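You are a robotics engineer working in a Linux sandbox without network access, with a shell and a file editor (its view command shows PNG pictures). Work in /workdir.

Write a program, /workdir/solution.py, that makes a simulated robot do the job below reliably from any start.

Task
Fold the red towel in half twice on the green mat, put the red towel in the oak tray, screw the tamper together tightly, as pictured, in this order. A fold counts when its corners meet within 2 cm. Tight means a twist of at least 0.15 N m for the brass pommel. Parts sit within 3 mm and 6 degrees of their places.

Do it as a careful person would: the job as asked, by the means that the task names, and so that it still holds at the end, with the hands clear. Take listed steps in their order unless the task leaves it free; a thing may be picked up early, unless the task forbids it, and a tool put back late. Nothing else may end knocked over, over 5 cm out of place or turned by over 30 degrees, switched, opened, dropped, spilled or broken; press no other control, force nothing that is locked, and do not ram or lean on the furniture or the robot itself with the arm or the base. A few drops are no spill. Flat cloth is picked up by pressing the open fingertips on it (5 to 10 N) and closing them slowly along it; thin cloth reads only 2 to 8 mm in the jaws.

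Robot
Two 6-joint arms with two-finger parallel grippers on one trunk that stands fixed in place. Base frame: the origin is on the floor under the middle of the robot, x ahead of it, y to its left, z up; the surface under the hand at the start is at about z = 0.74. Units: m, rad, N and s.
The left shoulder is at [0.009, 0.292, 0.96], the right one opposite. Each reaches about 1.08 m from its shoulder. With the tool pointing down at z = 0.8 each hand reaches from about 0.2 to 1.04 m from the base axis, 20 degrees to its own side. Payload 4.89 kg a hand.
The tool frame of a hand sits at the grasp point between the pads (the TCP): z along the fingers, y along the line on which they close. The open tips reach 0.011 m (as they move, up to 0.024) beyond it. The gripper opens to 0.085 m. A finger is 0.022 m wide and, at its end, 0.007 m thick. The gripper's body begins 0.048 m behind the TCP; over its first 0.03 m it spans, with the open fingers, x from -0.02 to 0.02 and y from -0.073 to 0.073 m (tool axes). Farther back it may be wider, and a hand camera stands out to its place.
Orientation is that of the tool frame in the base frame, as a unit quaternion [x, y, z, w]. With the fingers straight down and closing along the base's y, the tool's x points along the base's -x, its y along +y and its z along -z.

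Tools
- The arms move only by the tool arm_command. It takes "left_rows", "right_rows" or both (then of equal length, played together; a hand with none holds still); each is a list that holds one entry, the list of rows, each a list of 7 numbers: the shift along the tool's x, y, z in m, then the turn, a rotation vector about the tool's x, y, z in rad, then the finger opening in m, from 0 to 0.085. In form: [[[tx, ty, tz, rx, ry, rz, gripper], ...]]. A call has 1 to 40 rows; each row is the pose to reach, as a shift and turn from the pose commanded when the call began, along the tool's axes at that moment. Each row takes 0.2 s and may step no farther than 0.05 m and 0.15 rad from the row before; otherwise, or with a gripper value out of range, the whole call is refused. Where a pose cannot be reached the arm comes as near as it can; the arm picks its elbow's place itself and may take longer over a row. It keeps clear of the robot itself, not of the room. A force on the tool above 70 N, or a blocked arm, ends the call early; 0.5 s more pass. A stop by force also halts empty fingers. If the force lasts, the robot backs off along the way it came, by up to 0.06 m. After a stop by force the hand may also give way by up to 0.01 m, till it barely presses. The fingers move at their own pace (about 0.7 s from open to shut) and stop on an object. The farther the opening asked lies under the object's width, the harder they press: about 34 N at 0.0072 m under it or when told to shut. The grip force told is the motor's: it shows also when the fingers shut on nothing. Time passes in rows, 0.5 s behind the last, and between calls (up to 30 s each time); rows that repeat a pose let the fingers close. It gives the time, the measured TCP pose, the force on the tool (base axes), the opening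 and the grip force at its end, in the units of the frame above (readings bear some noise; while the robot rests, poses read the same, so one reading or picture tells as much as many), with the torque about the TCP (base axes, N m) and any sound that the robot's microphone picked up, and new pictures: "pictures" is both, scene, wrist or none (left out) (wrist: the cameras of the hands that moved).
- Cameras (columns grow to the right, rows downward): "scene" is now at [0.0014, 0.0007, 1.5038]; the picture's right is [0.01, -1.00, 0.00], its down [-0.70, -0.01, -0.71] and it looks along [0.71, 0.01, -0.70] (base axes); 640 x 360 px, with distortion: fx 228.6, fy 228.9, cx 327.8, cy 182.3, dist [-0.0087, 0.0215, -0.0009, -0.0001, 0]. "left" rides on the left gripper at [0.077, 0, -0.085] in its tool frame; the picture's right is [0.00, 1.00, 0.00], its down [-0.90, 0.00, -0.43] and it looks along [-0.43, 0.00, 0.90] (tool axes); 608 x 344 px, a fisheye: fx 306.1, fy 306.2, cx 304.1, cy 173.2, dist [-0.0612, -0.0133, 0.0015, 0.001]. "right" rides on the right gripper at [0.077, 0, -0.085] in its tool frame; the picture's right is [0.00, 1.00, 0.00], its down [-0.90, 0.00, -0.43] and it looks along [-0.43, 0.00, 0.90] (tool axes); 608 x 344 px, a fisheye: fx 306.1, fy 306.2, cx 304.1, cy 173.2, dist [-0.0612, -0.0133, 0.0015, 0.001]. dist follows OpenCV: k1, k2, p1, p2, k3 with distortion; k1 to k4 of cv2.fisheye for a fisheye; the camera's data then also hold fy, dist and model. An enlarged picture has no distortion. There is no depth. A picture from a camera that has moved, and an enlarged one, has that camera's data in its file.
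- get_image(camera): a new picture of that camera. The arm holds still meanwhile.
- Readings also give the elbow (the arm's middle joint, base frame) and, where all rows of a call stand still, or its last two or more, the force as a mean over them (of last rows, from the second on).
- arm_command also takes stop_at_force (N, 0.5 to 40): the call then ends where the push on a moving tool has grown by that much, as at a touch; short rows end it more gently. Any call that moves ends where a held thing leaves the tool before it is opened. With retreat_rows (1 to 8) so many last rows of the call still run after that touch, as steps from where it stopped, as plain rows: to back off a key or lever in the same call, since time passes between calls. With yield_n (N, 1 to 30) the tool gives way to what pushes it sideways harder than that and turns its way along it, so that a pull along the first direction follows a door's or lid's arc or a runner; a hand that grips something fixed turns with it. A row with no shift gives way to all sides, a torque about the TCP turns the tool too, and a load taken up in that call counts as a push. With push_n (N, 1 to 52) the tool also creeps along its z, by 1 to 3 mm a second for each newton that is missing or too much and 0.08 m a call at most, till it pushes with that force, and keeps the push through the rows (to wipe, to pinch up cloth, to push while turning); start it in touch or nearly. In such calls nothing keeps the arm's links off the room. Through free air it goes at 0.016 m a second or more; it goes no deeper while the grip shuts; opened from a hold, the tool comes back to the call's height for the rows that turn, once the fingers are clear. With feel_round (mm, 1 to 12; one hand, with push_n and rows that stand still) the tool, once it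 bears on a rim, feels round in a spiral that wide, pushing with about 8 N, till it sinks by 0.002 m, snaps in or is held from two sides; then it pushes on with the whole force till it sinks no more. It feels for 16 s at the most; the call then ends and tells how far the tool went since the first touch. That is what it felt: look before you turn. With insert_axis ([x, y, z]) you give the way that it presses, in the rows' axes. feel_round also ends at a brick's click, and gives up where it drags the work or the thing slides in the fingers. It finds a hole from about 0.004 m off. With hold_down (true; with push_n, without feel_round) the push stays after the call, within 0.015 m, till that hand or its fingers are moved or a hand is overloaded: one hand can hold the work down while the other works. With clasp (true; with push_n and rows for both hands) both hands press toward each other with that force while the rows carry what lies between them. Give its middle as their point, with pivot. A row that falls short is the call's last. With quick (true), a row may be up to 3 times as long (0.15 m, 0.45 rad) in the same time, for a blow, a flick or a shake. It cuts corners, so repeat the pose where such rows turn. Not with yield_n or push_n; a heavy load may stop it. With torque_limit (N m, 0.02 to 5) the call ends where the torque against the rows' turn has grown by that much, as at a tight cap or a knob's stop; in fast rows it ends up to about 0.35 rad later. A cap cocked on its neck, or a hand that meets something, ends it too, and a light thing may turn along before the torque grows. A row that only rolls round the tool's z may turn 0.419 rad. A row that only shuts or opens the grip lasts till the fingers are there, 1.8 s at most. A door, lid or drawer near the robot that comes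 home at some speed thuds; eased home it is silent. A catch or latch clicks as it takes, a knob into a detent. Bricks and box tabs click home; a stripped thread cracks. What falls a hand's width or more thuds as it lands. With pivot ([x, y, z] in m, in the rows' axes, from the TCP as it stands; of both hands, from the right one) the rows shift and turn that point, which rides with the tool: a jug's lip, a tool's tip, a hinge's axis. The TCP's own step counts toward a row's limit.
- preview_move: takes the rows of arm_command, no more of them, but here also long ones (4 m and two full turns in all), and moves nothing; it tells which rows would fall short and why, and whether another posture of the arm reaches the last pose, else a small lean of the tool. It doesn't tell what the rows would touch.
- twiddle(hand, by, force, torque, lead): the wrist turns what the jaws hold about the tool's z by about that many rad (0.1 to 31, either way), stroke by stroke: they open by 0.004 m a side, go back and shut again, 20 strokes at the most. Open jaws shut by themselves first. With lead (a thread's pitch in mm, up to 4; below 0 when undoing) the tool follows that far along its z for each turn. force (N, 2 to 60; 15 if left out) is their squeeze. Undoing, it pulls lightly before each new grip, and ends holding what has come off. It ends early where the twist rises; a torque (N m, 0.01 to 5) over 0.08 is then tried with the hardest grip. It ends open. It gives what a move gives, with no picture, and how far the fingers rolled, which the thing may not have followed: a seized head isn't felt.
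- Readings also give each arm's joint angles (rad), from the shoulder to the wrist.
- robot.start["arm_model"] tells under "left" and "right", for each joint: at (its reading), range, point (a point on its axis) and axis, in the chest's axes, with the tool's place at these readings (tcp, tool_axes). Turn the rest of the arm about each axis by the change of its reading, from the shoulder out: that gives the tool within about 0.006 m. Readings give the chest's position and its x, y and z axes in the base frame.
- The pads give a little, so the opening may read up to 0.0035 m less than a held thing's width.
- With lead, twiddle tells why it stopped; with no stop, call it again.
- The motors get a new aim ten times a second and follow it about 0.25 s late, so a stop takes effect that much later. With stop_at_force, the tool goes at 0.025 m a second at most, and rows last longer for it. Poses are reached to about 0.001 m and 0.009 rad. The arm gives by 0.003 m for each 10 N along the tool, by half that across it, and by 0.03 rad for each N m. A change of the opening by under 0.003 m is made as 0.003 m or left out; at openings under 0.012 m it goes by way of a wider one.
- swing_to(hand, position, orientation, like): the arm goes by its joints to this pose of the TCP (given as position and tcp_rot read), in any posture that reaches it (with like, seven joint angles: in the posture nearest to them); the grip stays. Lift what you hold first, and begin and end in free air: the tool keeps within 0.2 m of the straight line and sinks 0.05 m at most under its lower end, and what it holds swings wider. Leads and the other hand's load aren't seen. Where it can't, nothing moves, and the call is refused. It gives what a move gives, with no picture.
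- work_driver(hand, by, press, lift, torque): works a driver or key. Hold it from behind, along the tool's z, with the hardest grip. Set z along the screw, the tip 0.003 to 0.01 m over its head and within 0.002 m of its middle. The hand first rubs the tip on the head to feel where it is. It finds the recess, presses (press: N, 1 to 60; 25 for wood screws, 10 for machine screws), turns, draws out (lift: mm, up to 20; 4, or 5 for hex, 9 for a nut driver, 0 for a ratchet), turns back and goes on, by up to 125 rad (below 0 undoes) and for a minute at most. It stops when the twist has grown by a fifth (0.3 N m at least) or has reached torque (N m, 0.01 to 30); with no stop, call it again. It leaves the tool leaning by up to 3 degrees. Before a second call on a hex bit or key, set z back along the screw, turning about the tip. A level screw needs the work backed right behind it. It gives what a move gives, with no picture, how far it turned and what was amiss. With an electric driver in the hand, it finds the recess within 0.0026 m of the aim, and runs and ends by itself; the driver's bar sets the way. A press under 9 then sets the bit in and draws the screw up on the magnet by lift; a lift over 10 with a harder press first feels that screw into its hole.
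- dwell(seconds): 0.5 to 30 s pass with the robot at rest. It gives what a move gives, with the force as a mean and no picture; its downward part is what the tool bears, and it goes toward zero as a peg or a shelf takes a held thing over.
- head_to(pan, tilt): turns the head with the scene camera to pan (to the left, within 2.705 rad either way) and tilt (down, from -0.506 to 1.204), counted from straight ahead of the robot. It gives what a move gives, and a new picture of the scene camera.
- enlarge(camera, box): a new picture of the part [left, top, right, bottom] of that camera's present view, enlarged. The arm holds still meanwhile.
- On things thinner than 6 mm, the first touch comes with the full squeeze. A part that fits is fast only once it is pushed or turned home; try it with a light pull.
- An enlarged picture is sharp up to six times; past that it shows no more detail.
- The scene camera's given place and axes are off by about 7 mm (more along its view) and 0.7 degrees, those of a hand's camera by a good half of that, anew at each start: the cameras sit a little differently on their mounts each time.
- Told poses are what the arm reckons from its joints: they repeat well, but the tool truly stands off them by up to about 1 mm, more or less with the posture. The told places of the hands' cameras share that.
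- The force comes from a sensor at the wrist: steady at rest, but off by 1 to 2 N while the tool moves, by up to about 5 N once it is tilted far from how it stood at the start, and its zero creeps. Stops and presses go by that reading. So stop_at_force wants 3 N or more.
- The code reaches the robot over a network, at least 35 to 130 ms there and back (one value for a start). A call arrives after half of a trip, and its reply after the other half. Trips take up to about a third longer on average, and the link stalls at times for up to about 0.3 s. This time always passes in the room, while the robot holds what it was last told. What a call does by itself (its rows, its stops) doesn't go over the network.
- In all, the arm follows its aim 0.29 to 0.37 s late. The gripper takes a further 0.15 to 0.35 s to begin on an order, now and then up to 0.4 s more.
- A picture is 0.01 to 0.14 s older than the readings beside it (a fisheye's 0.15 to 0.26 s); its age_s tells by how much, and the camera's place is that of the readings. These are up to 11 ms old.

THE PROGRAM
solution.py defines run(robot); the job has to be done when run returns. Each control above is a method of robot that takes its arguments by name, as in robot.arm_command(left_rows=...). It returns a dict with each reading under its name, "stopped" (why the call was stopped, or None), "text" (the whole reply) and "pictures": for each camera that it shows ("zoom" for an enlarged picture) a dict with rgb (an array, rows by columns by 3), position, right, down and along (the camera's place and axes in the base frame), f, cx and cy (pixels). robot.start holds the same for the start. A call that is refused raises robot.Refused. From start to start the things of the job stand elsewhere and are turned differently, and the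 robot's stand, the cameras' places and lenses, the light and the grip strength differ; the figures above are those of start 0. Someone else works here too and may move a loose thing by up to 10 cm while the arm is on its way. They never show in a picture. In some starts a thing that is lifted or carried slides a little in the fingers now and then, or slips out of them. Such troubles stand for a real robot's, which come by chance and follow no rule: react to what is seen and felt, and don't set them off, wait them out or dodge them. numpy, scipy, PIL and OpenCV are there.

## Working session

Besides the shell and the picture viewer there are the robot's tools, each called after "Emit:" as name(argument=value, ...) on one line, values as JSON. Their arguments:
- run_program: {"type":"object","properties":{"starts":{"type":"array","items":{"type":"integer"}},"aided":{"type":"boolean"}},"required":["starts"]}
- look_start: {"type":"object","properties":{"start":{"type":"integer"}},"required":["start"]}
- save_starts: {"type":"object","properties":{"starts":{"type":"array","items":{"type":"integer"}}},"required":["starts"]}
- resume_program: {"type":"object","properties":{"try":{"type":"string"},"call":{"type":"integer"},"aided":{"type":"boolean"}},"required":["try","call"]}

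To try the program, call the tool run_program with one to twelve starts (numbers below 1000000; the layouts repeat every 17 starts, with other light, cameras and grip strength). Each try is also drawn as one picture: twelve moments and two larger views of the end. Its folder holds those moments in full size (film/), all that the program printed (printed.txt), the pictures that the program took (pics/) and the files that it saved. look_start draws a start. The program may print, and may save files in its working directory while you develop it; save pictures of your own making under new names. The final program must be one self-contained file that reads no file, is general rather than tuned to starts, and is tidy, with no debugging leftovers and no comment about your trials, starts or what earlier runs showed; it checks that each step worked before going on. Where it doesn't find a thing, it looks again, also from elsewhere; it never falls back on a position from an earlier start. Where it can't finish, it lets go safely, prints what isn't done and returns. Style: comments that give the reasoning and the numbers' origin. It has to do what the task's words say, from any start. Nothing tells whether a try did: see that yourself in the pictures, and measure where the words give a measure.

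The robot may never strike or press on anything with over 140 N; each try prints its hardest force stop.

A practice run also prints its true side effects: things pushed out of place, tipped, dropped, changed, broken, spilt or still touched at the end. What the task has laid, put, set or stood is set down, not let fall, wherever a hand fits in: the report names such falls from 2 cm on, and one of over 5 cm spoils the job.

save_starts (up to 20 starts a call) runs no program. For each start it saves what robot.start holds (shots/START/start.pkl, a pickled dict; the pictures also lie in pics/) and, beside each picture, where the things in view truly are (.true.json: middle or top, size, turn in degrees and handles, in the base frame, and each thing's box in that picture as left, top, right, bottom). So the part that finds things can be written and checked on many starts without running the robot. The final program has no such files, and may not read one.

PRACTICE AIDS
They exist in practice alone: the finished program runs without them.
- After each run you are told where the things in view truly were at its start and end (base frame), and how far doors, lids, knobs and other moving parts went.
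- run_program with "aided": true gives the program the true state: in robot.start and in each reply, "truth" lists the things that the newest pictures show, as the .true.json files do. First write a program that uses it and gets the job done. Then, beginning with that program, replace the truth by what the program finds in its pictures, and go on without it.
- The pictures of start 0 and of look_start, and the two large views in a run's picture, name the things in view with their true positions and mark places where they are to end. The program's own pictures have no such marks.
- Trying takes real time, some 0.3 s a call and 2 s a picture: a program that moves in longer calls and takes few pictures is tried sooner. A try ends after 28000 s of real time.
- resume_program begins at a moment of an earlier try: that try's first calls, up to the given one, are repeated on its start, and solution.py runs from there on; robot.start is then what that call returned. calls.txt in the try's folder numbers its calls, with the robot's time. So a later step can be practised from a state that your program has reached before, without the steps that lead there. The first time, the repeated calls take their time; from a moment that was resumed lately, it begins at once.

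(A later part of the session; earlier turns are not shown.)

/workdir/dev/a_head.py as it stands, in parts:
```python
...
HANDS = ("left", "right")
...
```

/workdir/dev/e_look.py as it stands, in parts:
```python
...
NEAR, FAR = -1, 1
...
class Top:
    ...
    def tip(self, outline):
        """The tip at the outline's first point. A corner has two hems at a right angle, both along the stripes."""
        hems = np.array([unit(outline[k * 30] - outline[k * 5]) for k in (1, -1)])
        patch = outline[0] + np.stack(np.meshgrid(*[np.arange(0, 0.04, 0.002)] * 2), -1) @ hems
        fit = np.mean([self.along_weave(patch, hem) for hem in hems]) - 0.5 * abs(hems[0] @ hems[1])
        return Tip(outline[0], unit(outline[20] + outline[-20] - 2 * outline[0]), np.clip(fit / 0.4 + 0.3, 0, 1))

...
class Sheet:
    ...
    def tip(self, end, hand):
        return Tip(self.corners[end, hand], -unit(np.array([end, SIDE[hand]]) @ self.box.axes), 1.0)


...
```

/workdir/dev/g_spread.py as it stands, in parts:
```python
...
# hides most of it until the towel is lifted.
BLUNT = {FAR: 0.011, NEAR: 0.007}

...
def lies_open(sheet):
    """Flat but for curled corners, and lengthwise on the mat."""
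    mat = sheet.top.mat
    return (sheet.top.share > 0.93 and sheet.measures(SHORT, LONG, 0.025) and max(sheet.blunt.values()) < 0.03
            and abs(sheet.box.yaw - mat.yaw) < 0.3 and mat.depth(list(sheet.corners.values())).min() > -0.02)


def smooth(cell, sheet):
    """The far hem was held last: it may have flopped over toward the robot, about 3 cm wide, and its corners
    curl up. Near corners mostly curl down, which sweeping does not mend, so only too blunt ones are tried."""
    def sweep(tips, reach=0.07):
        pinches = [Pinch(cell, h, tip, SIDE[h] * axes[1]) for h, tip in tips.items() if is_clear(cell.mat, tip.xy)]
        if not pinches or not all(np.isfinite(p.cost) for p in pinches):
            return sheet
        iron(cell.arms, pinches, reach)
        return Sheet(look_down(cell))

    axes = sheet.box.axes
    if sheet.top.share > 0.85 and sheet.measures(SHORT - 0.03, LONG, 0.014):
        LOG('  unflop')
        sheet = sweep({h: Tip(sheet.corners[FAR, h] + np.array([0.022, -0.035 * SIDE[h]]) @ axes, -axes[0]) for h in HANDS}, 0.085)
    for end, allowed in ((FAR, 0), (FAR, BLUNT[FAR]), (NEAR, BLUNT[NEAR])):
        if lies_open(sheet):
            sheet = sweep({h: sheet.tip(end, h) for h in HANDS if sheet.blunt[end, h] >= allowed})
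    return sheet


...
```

```bash
cd /workdir/dev; cat h_fold.py z_run.py; cat ../build.sh; echo ------; cat x_common.txt; echo -----; cat exp17.txt; echo ----; cat t_lib.txt
```

```text
# ---------------------------------------------------------------------------- folding
#
# A pinch from above takes one layer only. So the first fold ends with the short hems standing out
# over the table's edge, where a hand can take all layers by their faces.

OVERHANG = np.array([0.024, 0.019])     # left and right: enough for a bite, too little to hang down
ADVANCE = 0.006     # how far the lower fingertip goes in over the table


def on_lower_tip(point, rot, gap):
    """The pose that puts the tip of the lower finger, on its inner face, at this point."""
    return point - rot.apply([0, -np.sign(rot.apply([0, 1, 0])[2]) * gap / 2, finger_reach(gap)]), rot, gap


def pitched(yaw, pitch, roll):
    """Fingers pointing toward `yaw` and `pitch` below level. At a roll of +-90 degrees they are one above
    the other, with the camera to their right or left."""
    return Rot.from_rotvec(yaw * UP) * Rot.from_rotvec([0, pitch - np.pi / 2, 0]) * down(roll)


def flattest(arms, poses):
    """The least pitch at which the wrists can take these poses."""
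    for pitch in np.arange(0.45, 1.0, 0.05):
        if all(arms.model[h].reaches(*pose[:2]) for both in poses(pitch) for h, pose in both.items()):
            break
    return pitch


def hem_ridges(cell, sheet):
    """The left hand at the middle of the far hem, the right at the near one. Where the far hand has to
    lean toward the robot to reach, the near one leans too, to make room for it."""
    axes = sheet.box.axes
    far, near = (Tip((sheet.corners[end, "left"] + sheet.corners[end, "right"]) / 2 - end * 0.01 * axes[0], axes[1]) for end in (FAR, NEAR))
    left = Ridge(cell, "left", far, -axes[0], 0.04)
    right = Ridge(cell, "right", near, -axes[0], 0.04, max(left.nod - 0.07, 0))
    left.shift, right.shift = -0.005 * axes[0], 0.005 * axes[0]
    return [left, right]


def hem_places(cell, across):
    """Where the towel's near hem lies, as the mat's `along`, at these places. The head sees the hem and the
    mat's front rim in one picture, so its own error drops out."""
    mat = cell.mat
    along, columns = np.arange(-0.04, 0.09, 0.001) - mat.half[0], np.linspace(*across, 40)
    points = np.concatenate([mat.point(along[:, None], columns), np.full((len(along), 40, 1), MAT)], -1)
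    u, v = cell.head_view().pixels(points).mean((0, 1)).astype(int).tolist()
    rgb = cell.head_view([u - 48, v - 27, u + 48, v + 27]).sample(points)
    SAVE('hem', cv2.resize(rgb, (240, 130)))
    gaps = is_green(rgb).sum(0) * 0.001
    return stats.siegelslopes(gaps, columns)[0] * (across - np.mean(across)) + np.median(gaps) - mat.half[0]


def fold_hanging(cell, sheet):
    """Lifts the towel by the middles of its long hems, so that its halves hang together, turns it to face
    the robot, and draws it onto the mat. Then lays it again with the short hems just over the table's edge."""
    arms, mat, ridges = cell.arms, cell.mat, hem_ridges(cell, sheet)
    LOG('  ridges', [(float(round(p.yaw, 2)), float(round(p.nod, 2))) for p in ridges])
    if any(seen.edge_near(p.edge) is None for p, seen in zip(ridges, hover(cell, ridges))) or not catch(arms, ridges, 0.0009):
        raise Mishap("the towel's hems were not caught")
    half, (along, across) = span(arms) / 2, mat.local((fingertips(arms, "left") + fingertips(arms, "right")) / 2)

    def hands(along, height, across=0.02, turned=1.0):
        angle = sheet.box.yaw + turned * (mat.yaw + np.pi / 2 - sheet.box.yaw)
        return {p.hand: tip_pose(arms, p.hand, at(mat.point(own, across) + SIDE[p.hand] * half * bearing(angle), MAT + height),
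                                 p.yaw + angle - sheet.box.yaw) for p, own in zip(ridges, np.broadcast_to(along, 2))}

    def drape(end):
        carry(arms, hands(before, 0.2), hands(before, 0.1), hands(cell.front + 0.04, 0.045), hands(end - 0.03, 0.02), hands(end, 0.008),
              step=0.025, settle=1)

    before, end = cell.front - 0.04, 0.01 + LONG / 2 - mat.half[0]
    path = [{h: (arms.pos[h] + at(-0.01 * mat.axes[0], 0.08), None, None) for h in HANDS},
            {h: (arms.pos[h] + at(-0.06 * mat.axes[0], 0.2), None, None) for h in HANDS},
            hands(-0.12, 0.22, across, 0.33), hands(-0.14, 0.22, turned=0.67), hands(-0.14, 0.22)]
    LOG('  free', arms.free(*path))
    carry(arms, *path, step=0.03)
    half += 0.012
    carry(arms, hands(-0.14, 0.22), step=0.004, stop_at_force=3)
    half = span(arms) / 2 - 0.001
    TW(arms, 'taut')
    drape(end)
    TW(arms, 'on mat')
    lengths = np.clip(end - hem_places(cell, 0.02 + np.array([half, -half])), 0.13, 0.19)
    LOG('  lengths', lengths)
    carry(arms, hands(-0.01, 0.1), hands(cell.front + 0.05, 0.19), step=0.03)
    drape(cell.front - OVERHANG + lengths)
    TW(arms, 'laid')
    let_go(arms, HANDS)


def jaws_at_edge(cell, across, back, height, pitch, roll, gap=0.0):
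    """The pose with the lower fingertip `back` before the table's edge, pointing at it."""
    mat = cell.mat
    return on_lower_tip(at(mat.point(cell.front - back, across), MAT + height), pitched(mat.yaw, pitch, roll), gap)


def clamp(cell, hand, across, roll):
    """Takes the overhanging hems by their faces: the lower finger goes in beneath them, rises along
    the table's edge to scoop up what droops, and slides in under them before the upper one shuts."""
    arms = cell.arms

    def jaws(back, height, pitch, gap):
        return {hand: jaws_at_edge(cell, across, back, height, pitch, roll, gap)}

    low = flattest(arms, lambda pitch: [jaws(0.05, -0.03, pitch, 0.05), jaws(-ADVANCE, 0.007, pitch, 0)])
    LOG('  pitch', low)
    arms.arrive(jaws(0.06, 0.05, low + 0.2, 0.05))
    arms.follow(jaws(0.05, -0.03, low, 0.05), jaws(0.003, -0.03, low, 0.05), jaws(0.003, -0.004, low, 0.05), step=0.025)
    arms.follow(jaws(0.003, 0.007, low, 0.05), jaws(-ADVANCE, 0.007, low, 0.05), step=0.006)
    arms.follow(jaws(-ADVANCE, 0.007, low, 0), step=0.007, settle=5)
    TW(arms, 'clamped')
    return low


def fold_over(cell, strip):
    """Turns the right half over onto the left one. The right hand has the two corners by their faces, the left
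    one the end of the first crease. They stay low, so that the cloth rolls over without a kink."""
    arms, mat, axes, bite = cell.arms, cell.mat, strip.box.axes, VAR['bite']
    start, end = (mat.local(strip.corners[NEAR, h])[1] - SIDE[h] * bite for h in ("right", "left"))
    end += 0.001
    pitch = clamp(cell, "right", start, -np.pi / 2)
    far = Pinch(cell, "left", Tip(strip.corners[FAR, "right"] - 0.012 * axes[0], axes[1]), axes[0], 0.034)
    LOG('  far', far.yaw, far.nod)
    arms.arrive({"left": far.pose(0.06)})
    if not catch(arms, [far]):
        raise Mishap("the far corner was not caught")
    held, upright = fingertips(arms, "left")[:2], arms.rot["left"]
    goal = strip.corners[FAR, "left"] - 0.012 * axes[0] - (far.depth - 0.007) * axes[1]

    def hands(k, height, turned, back=0.0, gap=0.0):
        lean = Rot.from_rotvec(-0.7 * k * at(axes[0], 0)) * Rot.from_rotvec(k * twist * UP) * upright
        spot = at(held + k * (goal - held) + back * axes[1], MAT + height + 0.4 * back)
        return {"right": jaws_at_edge(cell, start + k * (end - start), back - ADVANCE + 0.003 * k, height, pitch, (0.98 * turned - 0.5) * np.pi, gap),
                "left": on_lower_tip(spot, lean, gap)}

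    for twist in np.arange(0, 0.6, 0.05):       # the left wrist is near the end of its roll
        if arms.model["left"].reaches(*hands(1, 0.08, 1, 0.06)["left"][:2]):
            break
    LOG('  twist', twist)
    path = [hands(*p) for p in ((0, 0.02, 0.1), (0.1, 0.04, 0.45), (0.3, 0.05, 0.85), (0.6, 0.045, 1), (0.85, 0.035, 1), (1, 0.012, 1))]
    LOG('  free', arms.free(*path))
    carry(arms, *path, step=0.025, settle=1)
    TW(arms, 'over')
    arms.follow(hands(1, 0.012, 1, 0, 0.022), step=0.005, settle=2)
    TW(arms, 'open')
    arms.follow(hands(1, 0.012, 1, 0.04, 0.022), step=0.01)
    arms.follow(hands(1, 0.08, 1, 0.06, 0.022))
    TW(arms, 'free')
    iron(arms, [Pinch(cell, "left", Tip(strip.corners[FAR, "left"] - 0.015 * axes[0], -axes[1]), -axes[0])])


def carry_to_tray(cell, packet, tray, inset=0.058):
    """Takes all four hems by their faces, draws the folded towel wholly onto the mat, and from there lays
    it in the tray. Hanging from its hems it keeps its folds; it lands with its first crease at the far end."""
    arms, mat = cell.arms, cell.mat
    across = mat.local(packet.corners[NEAR, "left"])[1] - inset
    off = across - mat.local(packet.box.centre)[1]
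    for _ in range(3):
        low = clamp(cell, "left", across, np.pi / 2)
        arms.go("left", *jaws_at_edge(cell, across, -ADVANCE, 0.022, low, np.pi / 2), step=0.008, settle=2)
        TW(arms, 'raised')
        if holds(arms, "left", 0.0038):     # four layers read 4.0 mm or more, three 3.5 mm
            break
        arms.follow(*[{"left": jaws_at_edge(cell, across, back, 0.007, low, np.pi / 2, gap)}        # draws the hems farther out
                      for back, gap in ((-ADVANCE, 0), (0.003, 0))], step=0.005, settle=1)
        arms.go("left", gap=0.025, settle=2)
        arms.go("left", *jaws_at_edge(cell, across, 0.06, 0.007, low, np.pi / 2, 0.025), step=0.02)
        TW(arms, 'drawn out')
    else:
        raise Mishap("not all four layers were caught")

    def hand(place, along, height, pitch, gap=0):
        floor = TRAY_FLOOR if place is tray else MAT
        return {"left": on_lower_tip(at(place.point(along, off), floor + height), pitched(place.yaw, pitch, np.pi / 2), gap)}

    def lay(place):
        """The pitch keeps the lower knuckle off the table and the tray's rim."""
        carry(arms, *[hand(place, *pose) for pose in ((0.08, 0.16, 1.1), (0.035, 0.1, 1.0), (-0.03, 0.045, 0.9), (-0.072, 0.014, 0.85))],
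              step=0.02, settle=1)
        TW(arms, 'laid')
        arms.follow(hand(place, -0.072, 0.014, 0.85, 0.025), step=0.012, settle=2)
        TW(arms, 'open')

    spot = Rectangle(mat.point(-0.03, across - off), TRAY, mat.yaw)
    carry(arms, *[{"left": jaws_at_edge(cell, across, back, height, pitch, np.pi / 2)} for back, height, pitch in (
        (-0.02, 0.06, low), (-0.07, 0.14, 0.8))], hand(spot, 0.02, 0.22, 1.1), hand(spot, 0.08, 0.21, 1.1), step=0.025, settle=1)
    lay(spot)
    arms.follow(hand(spot, -0.072, 0.014, 0.85), step=0.007, settle=4)
    TW(arms, 'shut')
    reply = carry(arms, hand(spot, -0.04, 0.12, 1.0), hand(spot, 0.03, 0.23, 1.1), hand(tray, 0.08, 0.23, 1.1), step=0.025, settle=2, pictures="wrist")
    TW(arms, 'over tray')
    seen = fit_tray(cell.view("left", reply["pictures"]["left"]), tray.centre, 0.12)
    if seen and np.linalg.norm(seen.centre - tray.centre) > 0.012:      # somebody has moved it
        tray = seen
        carry(arms, hand(tray, 0.08, 0.23, 1.1), step=0.025, settle=2)
    lay(tray)
    arms.follow(hand(tray, -0.1, 0.04, 0.85, 0.025), hand(tray, -0.12, 0.12, 1.1, 0.025), step=0.015)
    TW(arms, 'free')


def put_down(cell):
    """After a mishap: a hand that still holds the towel lays it on the mat, and the hands rise clear."""
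    arms = cell.arms
    holding = [h for h in HANDS if holds(arms, h)]
    if holding:
        with contextlib.suppress(Mishap):
            return lay_from_one(cell, holding[0])
    let_go(arms, HANDS)


def check_in_tray(cell):
    """Still a quarter of the open towel, and all of it within the tray's walls."""
    tray = find_tray(cell)
    top = Top(cell.view("left"), cell.mat, cell.mat.local(tray.centre)[1])
    KEEP(cell, top); wzoom(cell, 'left', at(tray.centre, MAT), 100, 'w')
    packet = Sheet(top)
    if not packet.measures(LONG / 2, SHORT / 2, 0.022) or packet.top_layer_off() > 0.018 or tray.depth(top.outline).min() < 0.002:
        raise Mishap("the towel does not lie folded in the tray")
    return packet, tray


def smooth_top_corner(cell, packet, tray):
    """The jaws may have turned up the top layer's corner. The finger needs 1 cm beside it."""
    tip = packet.tip(NEAR, "left")
    tip.xy = tip.xy + tip.inward * max(0.016 - tray.depth(tip.xy), 0) * np.sqrt(2)
    pinch = Pinch(cell, "left", tip, -packet.box.axes[0])
    pinch.floor = TRAY_FLOOR + 0.003
    LOG('  room', tray.depth(tip.xy), pinch.yaw, pinch.nod)
    if np.isfinite(pinch.cost):
        iron(cell.arms, [pinch])


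def fold_towel(cell):
    """Each stage is measured before the next; whatever went wrong, the towel is spread anew."""
    random = np.random.default_rng(0)
    for _ in range(12):
        try:
            fold_hanging(cell, spread(cell, random))
            strip = Sheet(look_down(cell, -0.1))
            if not strip.measures(LONG / 2, SHORT, 0.015):
                raise Mishap("the first fold is askew")
            fold_over(cell, strip)
            packet = Sheet(look_down(cell, -0.1)); wzoom(cell, 'left', at(packet.box.centre, MAT), 75, 'w')
            if not packet.measures(LONG / 2, SHORT / 2, 0.015) or packet.top_layer_off() > 0.018:
                raise Mishap("the second fold is askew")
            carry_to_tray(cell, packet, find_tray(cell))
            smooth_top_corner(cell, *check_in_tray(cell))
            check_in_tray(cell)
            TW(cell.arms, 'END')
            return
        except Mishap as mishap:
            print(f"{mishap}; trying again")
            LOG('MISHAP', mishap)
            put_down(cell)
    raise Trouble("too many attempts at the towel went wrong")


# ---------------------------------------------------------------------------- the job

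def let_go_safely(cell):
    """A hand that holds something goes straight down till it touches, at most to the table, before it opens."""
    arms = cell.arms
    for hand in HANDS:
        if holds(arms, hand):
            arms.go(hand, arms.pos[hand] - (fingertips(arms, hand)[2] - MAT - 0.005) * UP, step=0.005, stop_at_force=5)
        arms.go(hand, gap=min(arms.width(hand) + 0.025, 0.085), settle=2)
        arms.go(hand, at(arms.pos[hand], max(arms.pos[hand][2], MAT + 0.2)))


def run(robot):
    cell = Cell(robot)
    undone = ["the towel is not folded and in the tray", "the tamper is not screwed together"]
    try:
        cell.survey()
        fold_towel(cell)
        undone.pop(0)
        Tamper(cell).build()
        LOG('DONE', cell.arms.reply['clock'])
        print("Done: the towel lies folded in the tray, and the tamper is tight.")
    except (Trouble, robot.Refused) as trouble:
        LOG('TROUBLE', trouble)
        with contextlib.suppress(robot.Refused):
            let_go_safely(cell)
        print(f"Not finished, because {trouble}: {' and '.join(undone)}.")
#!/bin/bash
cd /workdir/dev; cat a_head.py dbg.py [b-y]_*.py ${1:-z_run.py} > ../solution.py; python3 -m py_compile ../solution.py
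------
import os
def claim():
    for i in range(1000):
        try:
            os.mkdir(f'/workdir/dev/claims/{i}'); return i
        except FileExistsError: pass
        except Exception as e:
            LOG('claim failed',e); return 0
def resumed(robot,run):
    cell=Cell(robot); cell.mat=Rectangle(run[0],[0.15,0.215],run[1]); cell.front=-0.176
    cell.mount={'left':np.array(run[2])/1000,'right':np.array(run[3][:6])/1000,'head':np.array(run[3][6:] or [0]*6)/1000}
    return cell
R7_3=([0.746,-0.096],-0.002,[-5.555, -2.473, 0.869, 0.195, 1.807, -1.929],[3.814, 2.517, -5.103, -3.939, -2.375, 1.584])
def zoom(cell,p,tag):
    c=View(cell.robot.get_image(camera='scene')['pictures']['scene']).pixels(p)
    SAVE(tag,cell.robot.enlarge(camera='scene',box=[int(c[0]-40),int(c[1]-25),int(c[0]+40),int(c[1]+25)])['pictures']['zoom']['rgb'])
def pat(cell,hand,xy,push=5):
    arms=cell.arms; p,R,_=tip_pose(arms,hand,at(xy,MAT+0.004),0)
    arms.follow({hand:(p+0.04*UP,R,0)},{hand:(p,R,0)},settle=1)
    arms.play({hand:[(p,R,0)]*4},push_n=push); TW(arms,'pat')
    arms.go(hand,p+0.04*UP,settle=3); TW(arms,'patted')
def from_log(robot,run):
    import re
    L=open(f'/workdir/runs/{run}/log.txt').read(); f=lambda key:[float(x) for x in re.findall(r'-?\d+\.?\d*(?:e-?\d+)?',re.search('^'+key+r' (.*?)( true.*)?$',L,re.M).group(1))]
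    m,k=f('mat'),f('mount')
    return resumed(robot,(m[:2],m[4],k[:6],k[6:]))
def wzoom(cell,hand,p,r,tag):
    c=cell.view(hand).pixels(p)
    SAVE(tag,cell.robot.enlarge(camera=hand,box=[int(max(0,c[0]-r*1.5)),int(max(0,c[1]-r)),int(min(607,c[0]+r*1.5)),int(min(343,c[1]+r))])['pictures']['zoom']['rgb'])
def side(cell,p,yaw,tag,hand='left',r=70):
    arms=cell.arms; rot=pitched(yaw,0.75,0); q=at(p-0.11*bearing(yaw),MAT+0.045)
    arms.follow({hand:(q+0.08*UP,rot,0.085)},{hand:(q,rot,0.085)},settle=2); wzoom(cell,hand,at(p,MAT),r,tag); arms.go(hand,q+0.1*UP)
-----
def run(robot):
    global CAP
    CAP=480
    cell=Cell(robot); TW(cell.arms,'start'); cell.survey()
    try: fold_towel(cell); LOG('DONE')
    except Trouble as t: LOG('TROUBLE',t)
----
TN={DISC:'tamping disc',COLLAR:'blue levelling collar',GRIP:'walnut tamper grip',POMMEL:'brass pommel'}
def ST(arms,tag,*parts):
    if not arms.reply.get('pictures'): arms.go('right',pictures='wrist')
    r=arms.reply; TRUE(r,'x'); P=np.array(r['right_position']); seen={t['name'] for t in r.get('truth',[])}
    LOG(f"[{r['clock']:.0f}s/{_time.time()-_T0:.0f}]",tag,np.round(P*1000).astype(int).tolist(),'w',round(arms.width('right')*1000,1),'Fz',round(arms.force('right')[2],1),'Tz',r['right_torque'][2],
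        *[x for p in parts for t in [_TRUTH.get(TN[p])] if t for x in (p.name[-6:]+('' if TN[p] in seen else '(old)'),np.round((np.array(t['centre'])-P)*1000).astype(int).tolist(),int(t['yaw']),'tilt',t['tilt'])],'STOP '+str(r['stopped'])[:120] if r['stopped'] and 'as much as was asked' not in r['stopped'] else '')
def dump(cell):
    arms=cell.arms; t=TRUE(arms.reply,'red towel'); p=np.array(t['centre']); tr=cell.mat.point(0,0.335)
    arms.arrive({'left':arms.pose('left',at(p,0.9),np.pi/2*-1,0.085),'right':arms.pose('right',at(cell.mat.point(-0.1,-0.3),1.0),0,0.085)},pictures='wrist')
    p=np.array(TRUE(arms.reply,'red towel')['centre'])
    arms.go('left',*arms.pose('left',at(p,0.9),-np.pi/2,0.085)); arms.go('left',*arms.pose('left',at(p,0.77),-np.pi/2,0.085)); arms.go('left',gap=0,settle=4)
    arms.follow({'left':arms.pose('left',at(p,1.0),-np.pi/2,0)},{'left':arms.pose('left',at(tr,1.0),0,0)},{'left':arms.pose('left',at(tr,0.82),0,0)})
    arms.go('left',gap=0.06,settle=3); arms.go('left',*arms.pose('left',at(tr-[0.05,0],1.0),0,0.085),settle=1,pictures='wrist')
    LOG('towel',TRUE(arms.reply,'red towel')['centre'])
_K=[0]
def RECORD(cell,views,tag):
    TRUE(cell.arms.reply,'x'); _K[0]+=1
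    with open(f'v{_K[0]:03d}_{tag}.txt','w') as f: f.write(repr(dict(mat=[cell.mat.centre.tolist(),cell.mat.half.tolist(),float(cell.mat.yaw)],truth={p.name:_TRUTH.get(n) for p,n in TN.items()},leaflet=_TRUTH.get('leaflet'),
        views=[dict(position=v.origin.tolist(),right=v.axes[0].tolist(),down=v.axes[1].tolist(),along=v.axes[2].tolist(),f=float(v.focal[0]),fy=float(v.focal[1]),cx=float(v.centre[0]),cy=float(v.centre[1]),dist=v.dist.tolist(),model='fisheye') for v in views])))
    for i,v in enumerate(views): cv2.imwrite(f'v{_K[0]:03d}_{tag}_{i}.png',v.rgb[...,::-1])
def SEEN(cell,views,tag,sights):
    if not sights: return
    p=sights[0].part; RECORD(cell,views,p.name[-4:].strip()+'_'+tag); t=_TRUTH.get(TN[p])
    LOG('  ',tag,p.name[-6:],*[('U' if s.upright else 'L' if s.lying else 'I')+f"{s.score:.2f} e{np.linalg.norm(s.point[:2]-t['centre'][:2])*1000 if t else -1:.0f}" for s in sights[:3]],'tilt',t and t['tilt'])
```

```bash
cd /workdir/dev; cp g_spread.py old/g_spread_068.py; cp d_cell.py old/d_cell_068.py; cp h_fold.py old/h_fold_068.py
python3 - <<'E'
s=open('g_spread.py').read()
s=s.replace("BLUNT = {FAR: 0.011, NEAR: 0.007}","BLUNT = {FAR: 0.02, NEAR: 0.016}")
s=s.replace('''    for end, allowed in ((FAR, 0), (FAR, BLUNT[FAR]), (NEAR, BLUNT[NEAR])):
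        if lies_open(sheet):
            sheet = sweep({h: sheet.tip(end, h) for h in HANDS if sheet.blunt[end, h] >= allowed})
    return sheet''','''    return sweep({h: sheet.tip(FAR, h) for h in HANDS}) if lies_open(sheet) else sheet''')
open('g_spread.py','w').write(s)
E
./go.sh exp17.txt; cat rounds.py corners.py stages.py; ls ../runs/067_start138 ../runs/067_start138/pics | head -30
```

```text
import sys,re
for d in sys.argv[1:]:
    out=[]
    for l in open(d+'/log.txt'):
        if m:=re.match(r'\s+sheet (\S+) .* d \[(\d+), (\d+)\] w \[(\d+), (\d+)\] \[.*?\] (\d+) \[.*?\] (\d+) \[.*?\] (\d+) \[.*?\] (\d+)',l):
            g=m.groups(); out.append(f'{float(g[0])*100:.0f}'+(f'({",".join(g[5:])})' if float(g[0])>0.9 else ''))
        elif 'ironed' in l: out.append('i')
        elif m:=re.match(r'\s+span (\S+) length (\S+)',l): out.append(f'<{float(m[1])*100:.0f}/{float(m[2])*100:.0f}>')
        elif 'one hand' in l: out.append('ONE')
        elif l.startswith('MISHAP'): out.append('!'+l[7:].strip()[-18:].replace(' ','_'))
        elif 'ridges' in l: out.append('FOLD')
        elif l.startswith('DONE'): out.append('DONE')
    print(d[-9:],' '.join(out))
import re,sys,ast,numpy as np,itertools
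names=['NL','NR','FL','FR']
def md(C,k): return int(max(np.linalg.norm((a-b)[:k]) for a,b in itertools.combinations(C,2)))
for d in sys.argv[1:]:
    L=open(d+'/log.txt').read().split('\n'); st=None
    for l in L:
        m=re.match(r'\[\d+s\] ([a-zA-Z ]+) (\[\[.*?\]\])',l)
        if m: tag,C=m[1],np.array(ast.literal_eval(m[2]))
        if m2:=re.match(r'\s+sheet .* (\[.*?\]) (\d+) (\[.*?\]) (\d+) (\[.*?\]) (\d+) (\[.*?\]) (\d+)$',l):
            sheet=[(np.array(ast.literal_eval(m2[2*k+1])),int(m2[2*k+2])) for k in range(4)]
            if st: st['looks'].append(C[st['ids']])
        if 'ridges' in l:
            ids=[int(np.linalg.norm(C[:,:2]-p,axis=1).argmin()) for p,_ in sheet]
            st=dict(ids=ids,looks=[],txt=' '.join(f"{n}{'*' if i%2 else ' '}b{b:<2d}z{C[i,2]-743:<2d}" for n,i,(p,b) in zip(names,ids,sheet)))
        if st and (l.startswith('MISHAP') or (m and tag=='END')):
            out=''
            for k,S in enumerate(st['looks'][:4]):
                if k==0: out+=f" | f1 N{int(np.linalg.norm((S[0]-S[1])[:2])):2d} F{int(np.linalg.norm((S[2]-S[3])[:2])):2d}"
                else:
                    off=np.linalg.norm(S[:,:2]-np.median(S[:,:2],0),axis=1).astype(int)
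                    out+=f" | {md(S,2):2d}/{md(S,3):2d} o{off.tolist()} z{(S[:,2]-S[:,2].min()).tolist()}".replace(', ',',')
            print(f"{d[5:].replace('start',''):8s}",st['txt'],out,'' if l[0]=='[' else l[-16:]); st=None
import sys,re,ast,numpy as np
C=lambda l: np.array(ast.literal_eval(re.search(r'\[\[.*?\]\]',l).group(0)),float)
A={}
for d in sys.argv[1:]:
    L=open(d+'/log.txt').read().split('\n')
    for i,l in enumerate(L):
        if re.match(r'\[\d+s\] over \[',l):
            j=max(k for k in range(i) if re.match(r'\[\d+s\] look',L[k])); S=C(L[j])
            sh=np.array(re.findall(r'\[(-?\d+), (-?\d+)\] (\d+)',L[j+1])[-4:],float)
            left=np.argsort(-S[:,1])[:2]; right=np.argsort(-S[:,1])[2:]
            f=lambda v:'%3d,%3d'%(v[0],v[1])
            out=[('seenL',S[left].mean(0)[:2]-sh[0,:2]),('seenR',S[right].mean(0)[:2]-sh[1,:2]),('drag',(C(l)-S)[left].mean(0))]
            n={}
            for m in L[i:]:
                g=re.match(r'\[\d+s\] (\w+( tray)?) \[',m)
                if 'MISHAP' in m: break
                if g:
                    t=g.group(1); n[t]=n.get(t,0)+1; t+=str(n[t])
                    if t in('over1','free1','ironed1','clamped1','laid1','shut1','laid2','free2','END1'): P=C(m); out.append((t,P[right].mean(0)-P[left].mean(0)))
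            print(d[5:].ljust(13),' | '.join(f(v) for t,v in out))
            for t,v in out: A.setdefault(t,[]).append(v[:2])
print(' '*13,' | '.join(t.ljust(7) for t in A)); print('mean'.ljust(13),' | '.join('%3.0f,%3.0f'%tuple(np.mean(v,0)) for v in A.values())); print('std'.ljust(13),' | '.join('%3.0f,%3.0f'%tuple(np.std(v,0)) for v in A.values()))
../runs/067_start138:
calls.txt
film
film.png
log.txt
pics
printed.txt
solution.py

../runs/067_start138/pics:
000_left.json
000_left.png
000_right.json
000_right.png
000_scene.json
000_scene.png
001_left.json
001_left.png
001_right.json
001_right.png
003_left.json
003_left.png
003_right.json
003_right.png
004_left.json
004_left.png
004_right.json
004_right.png
```

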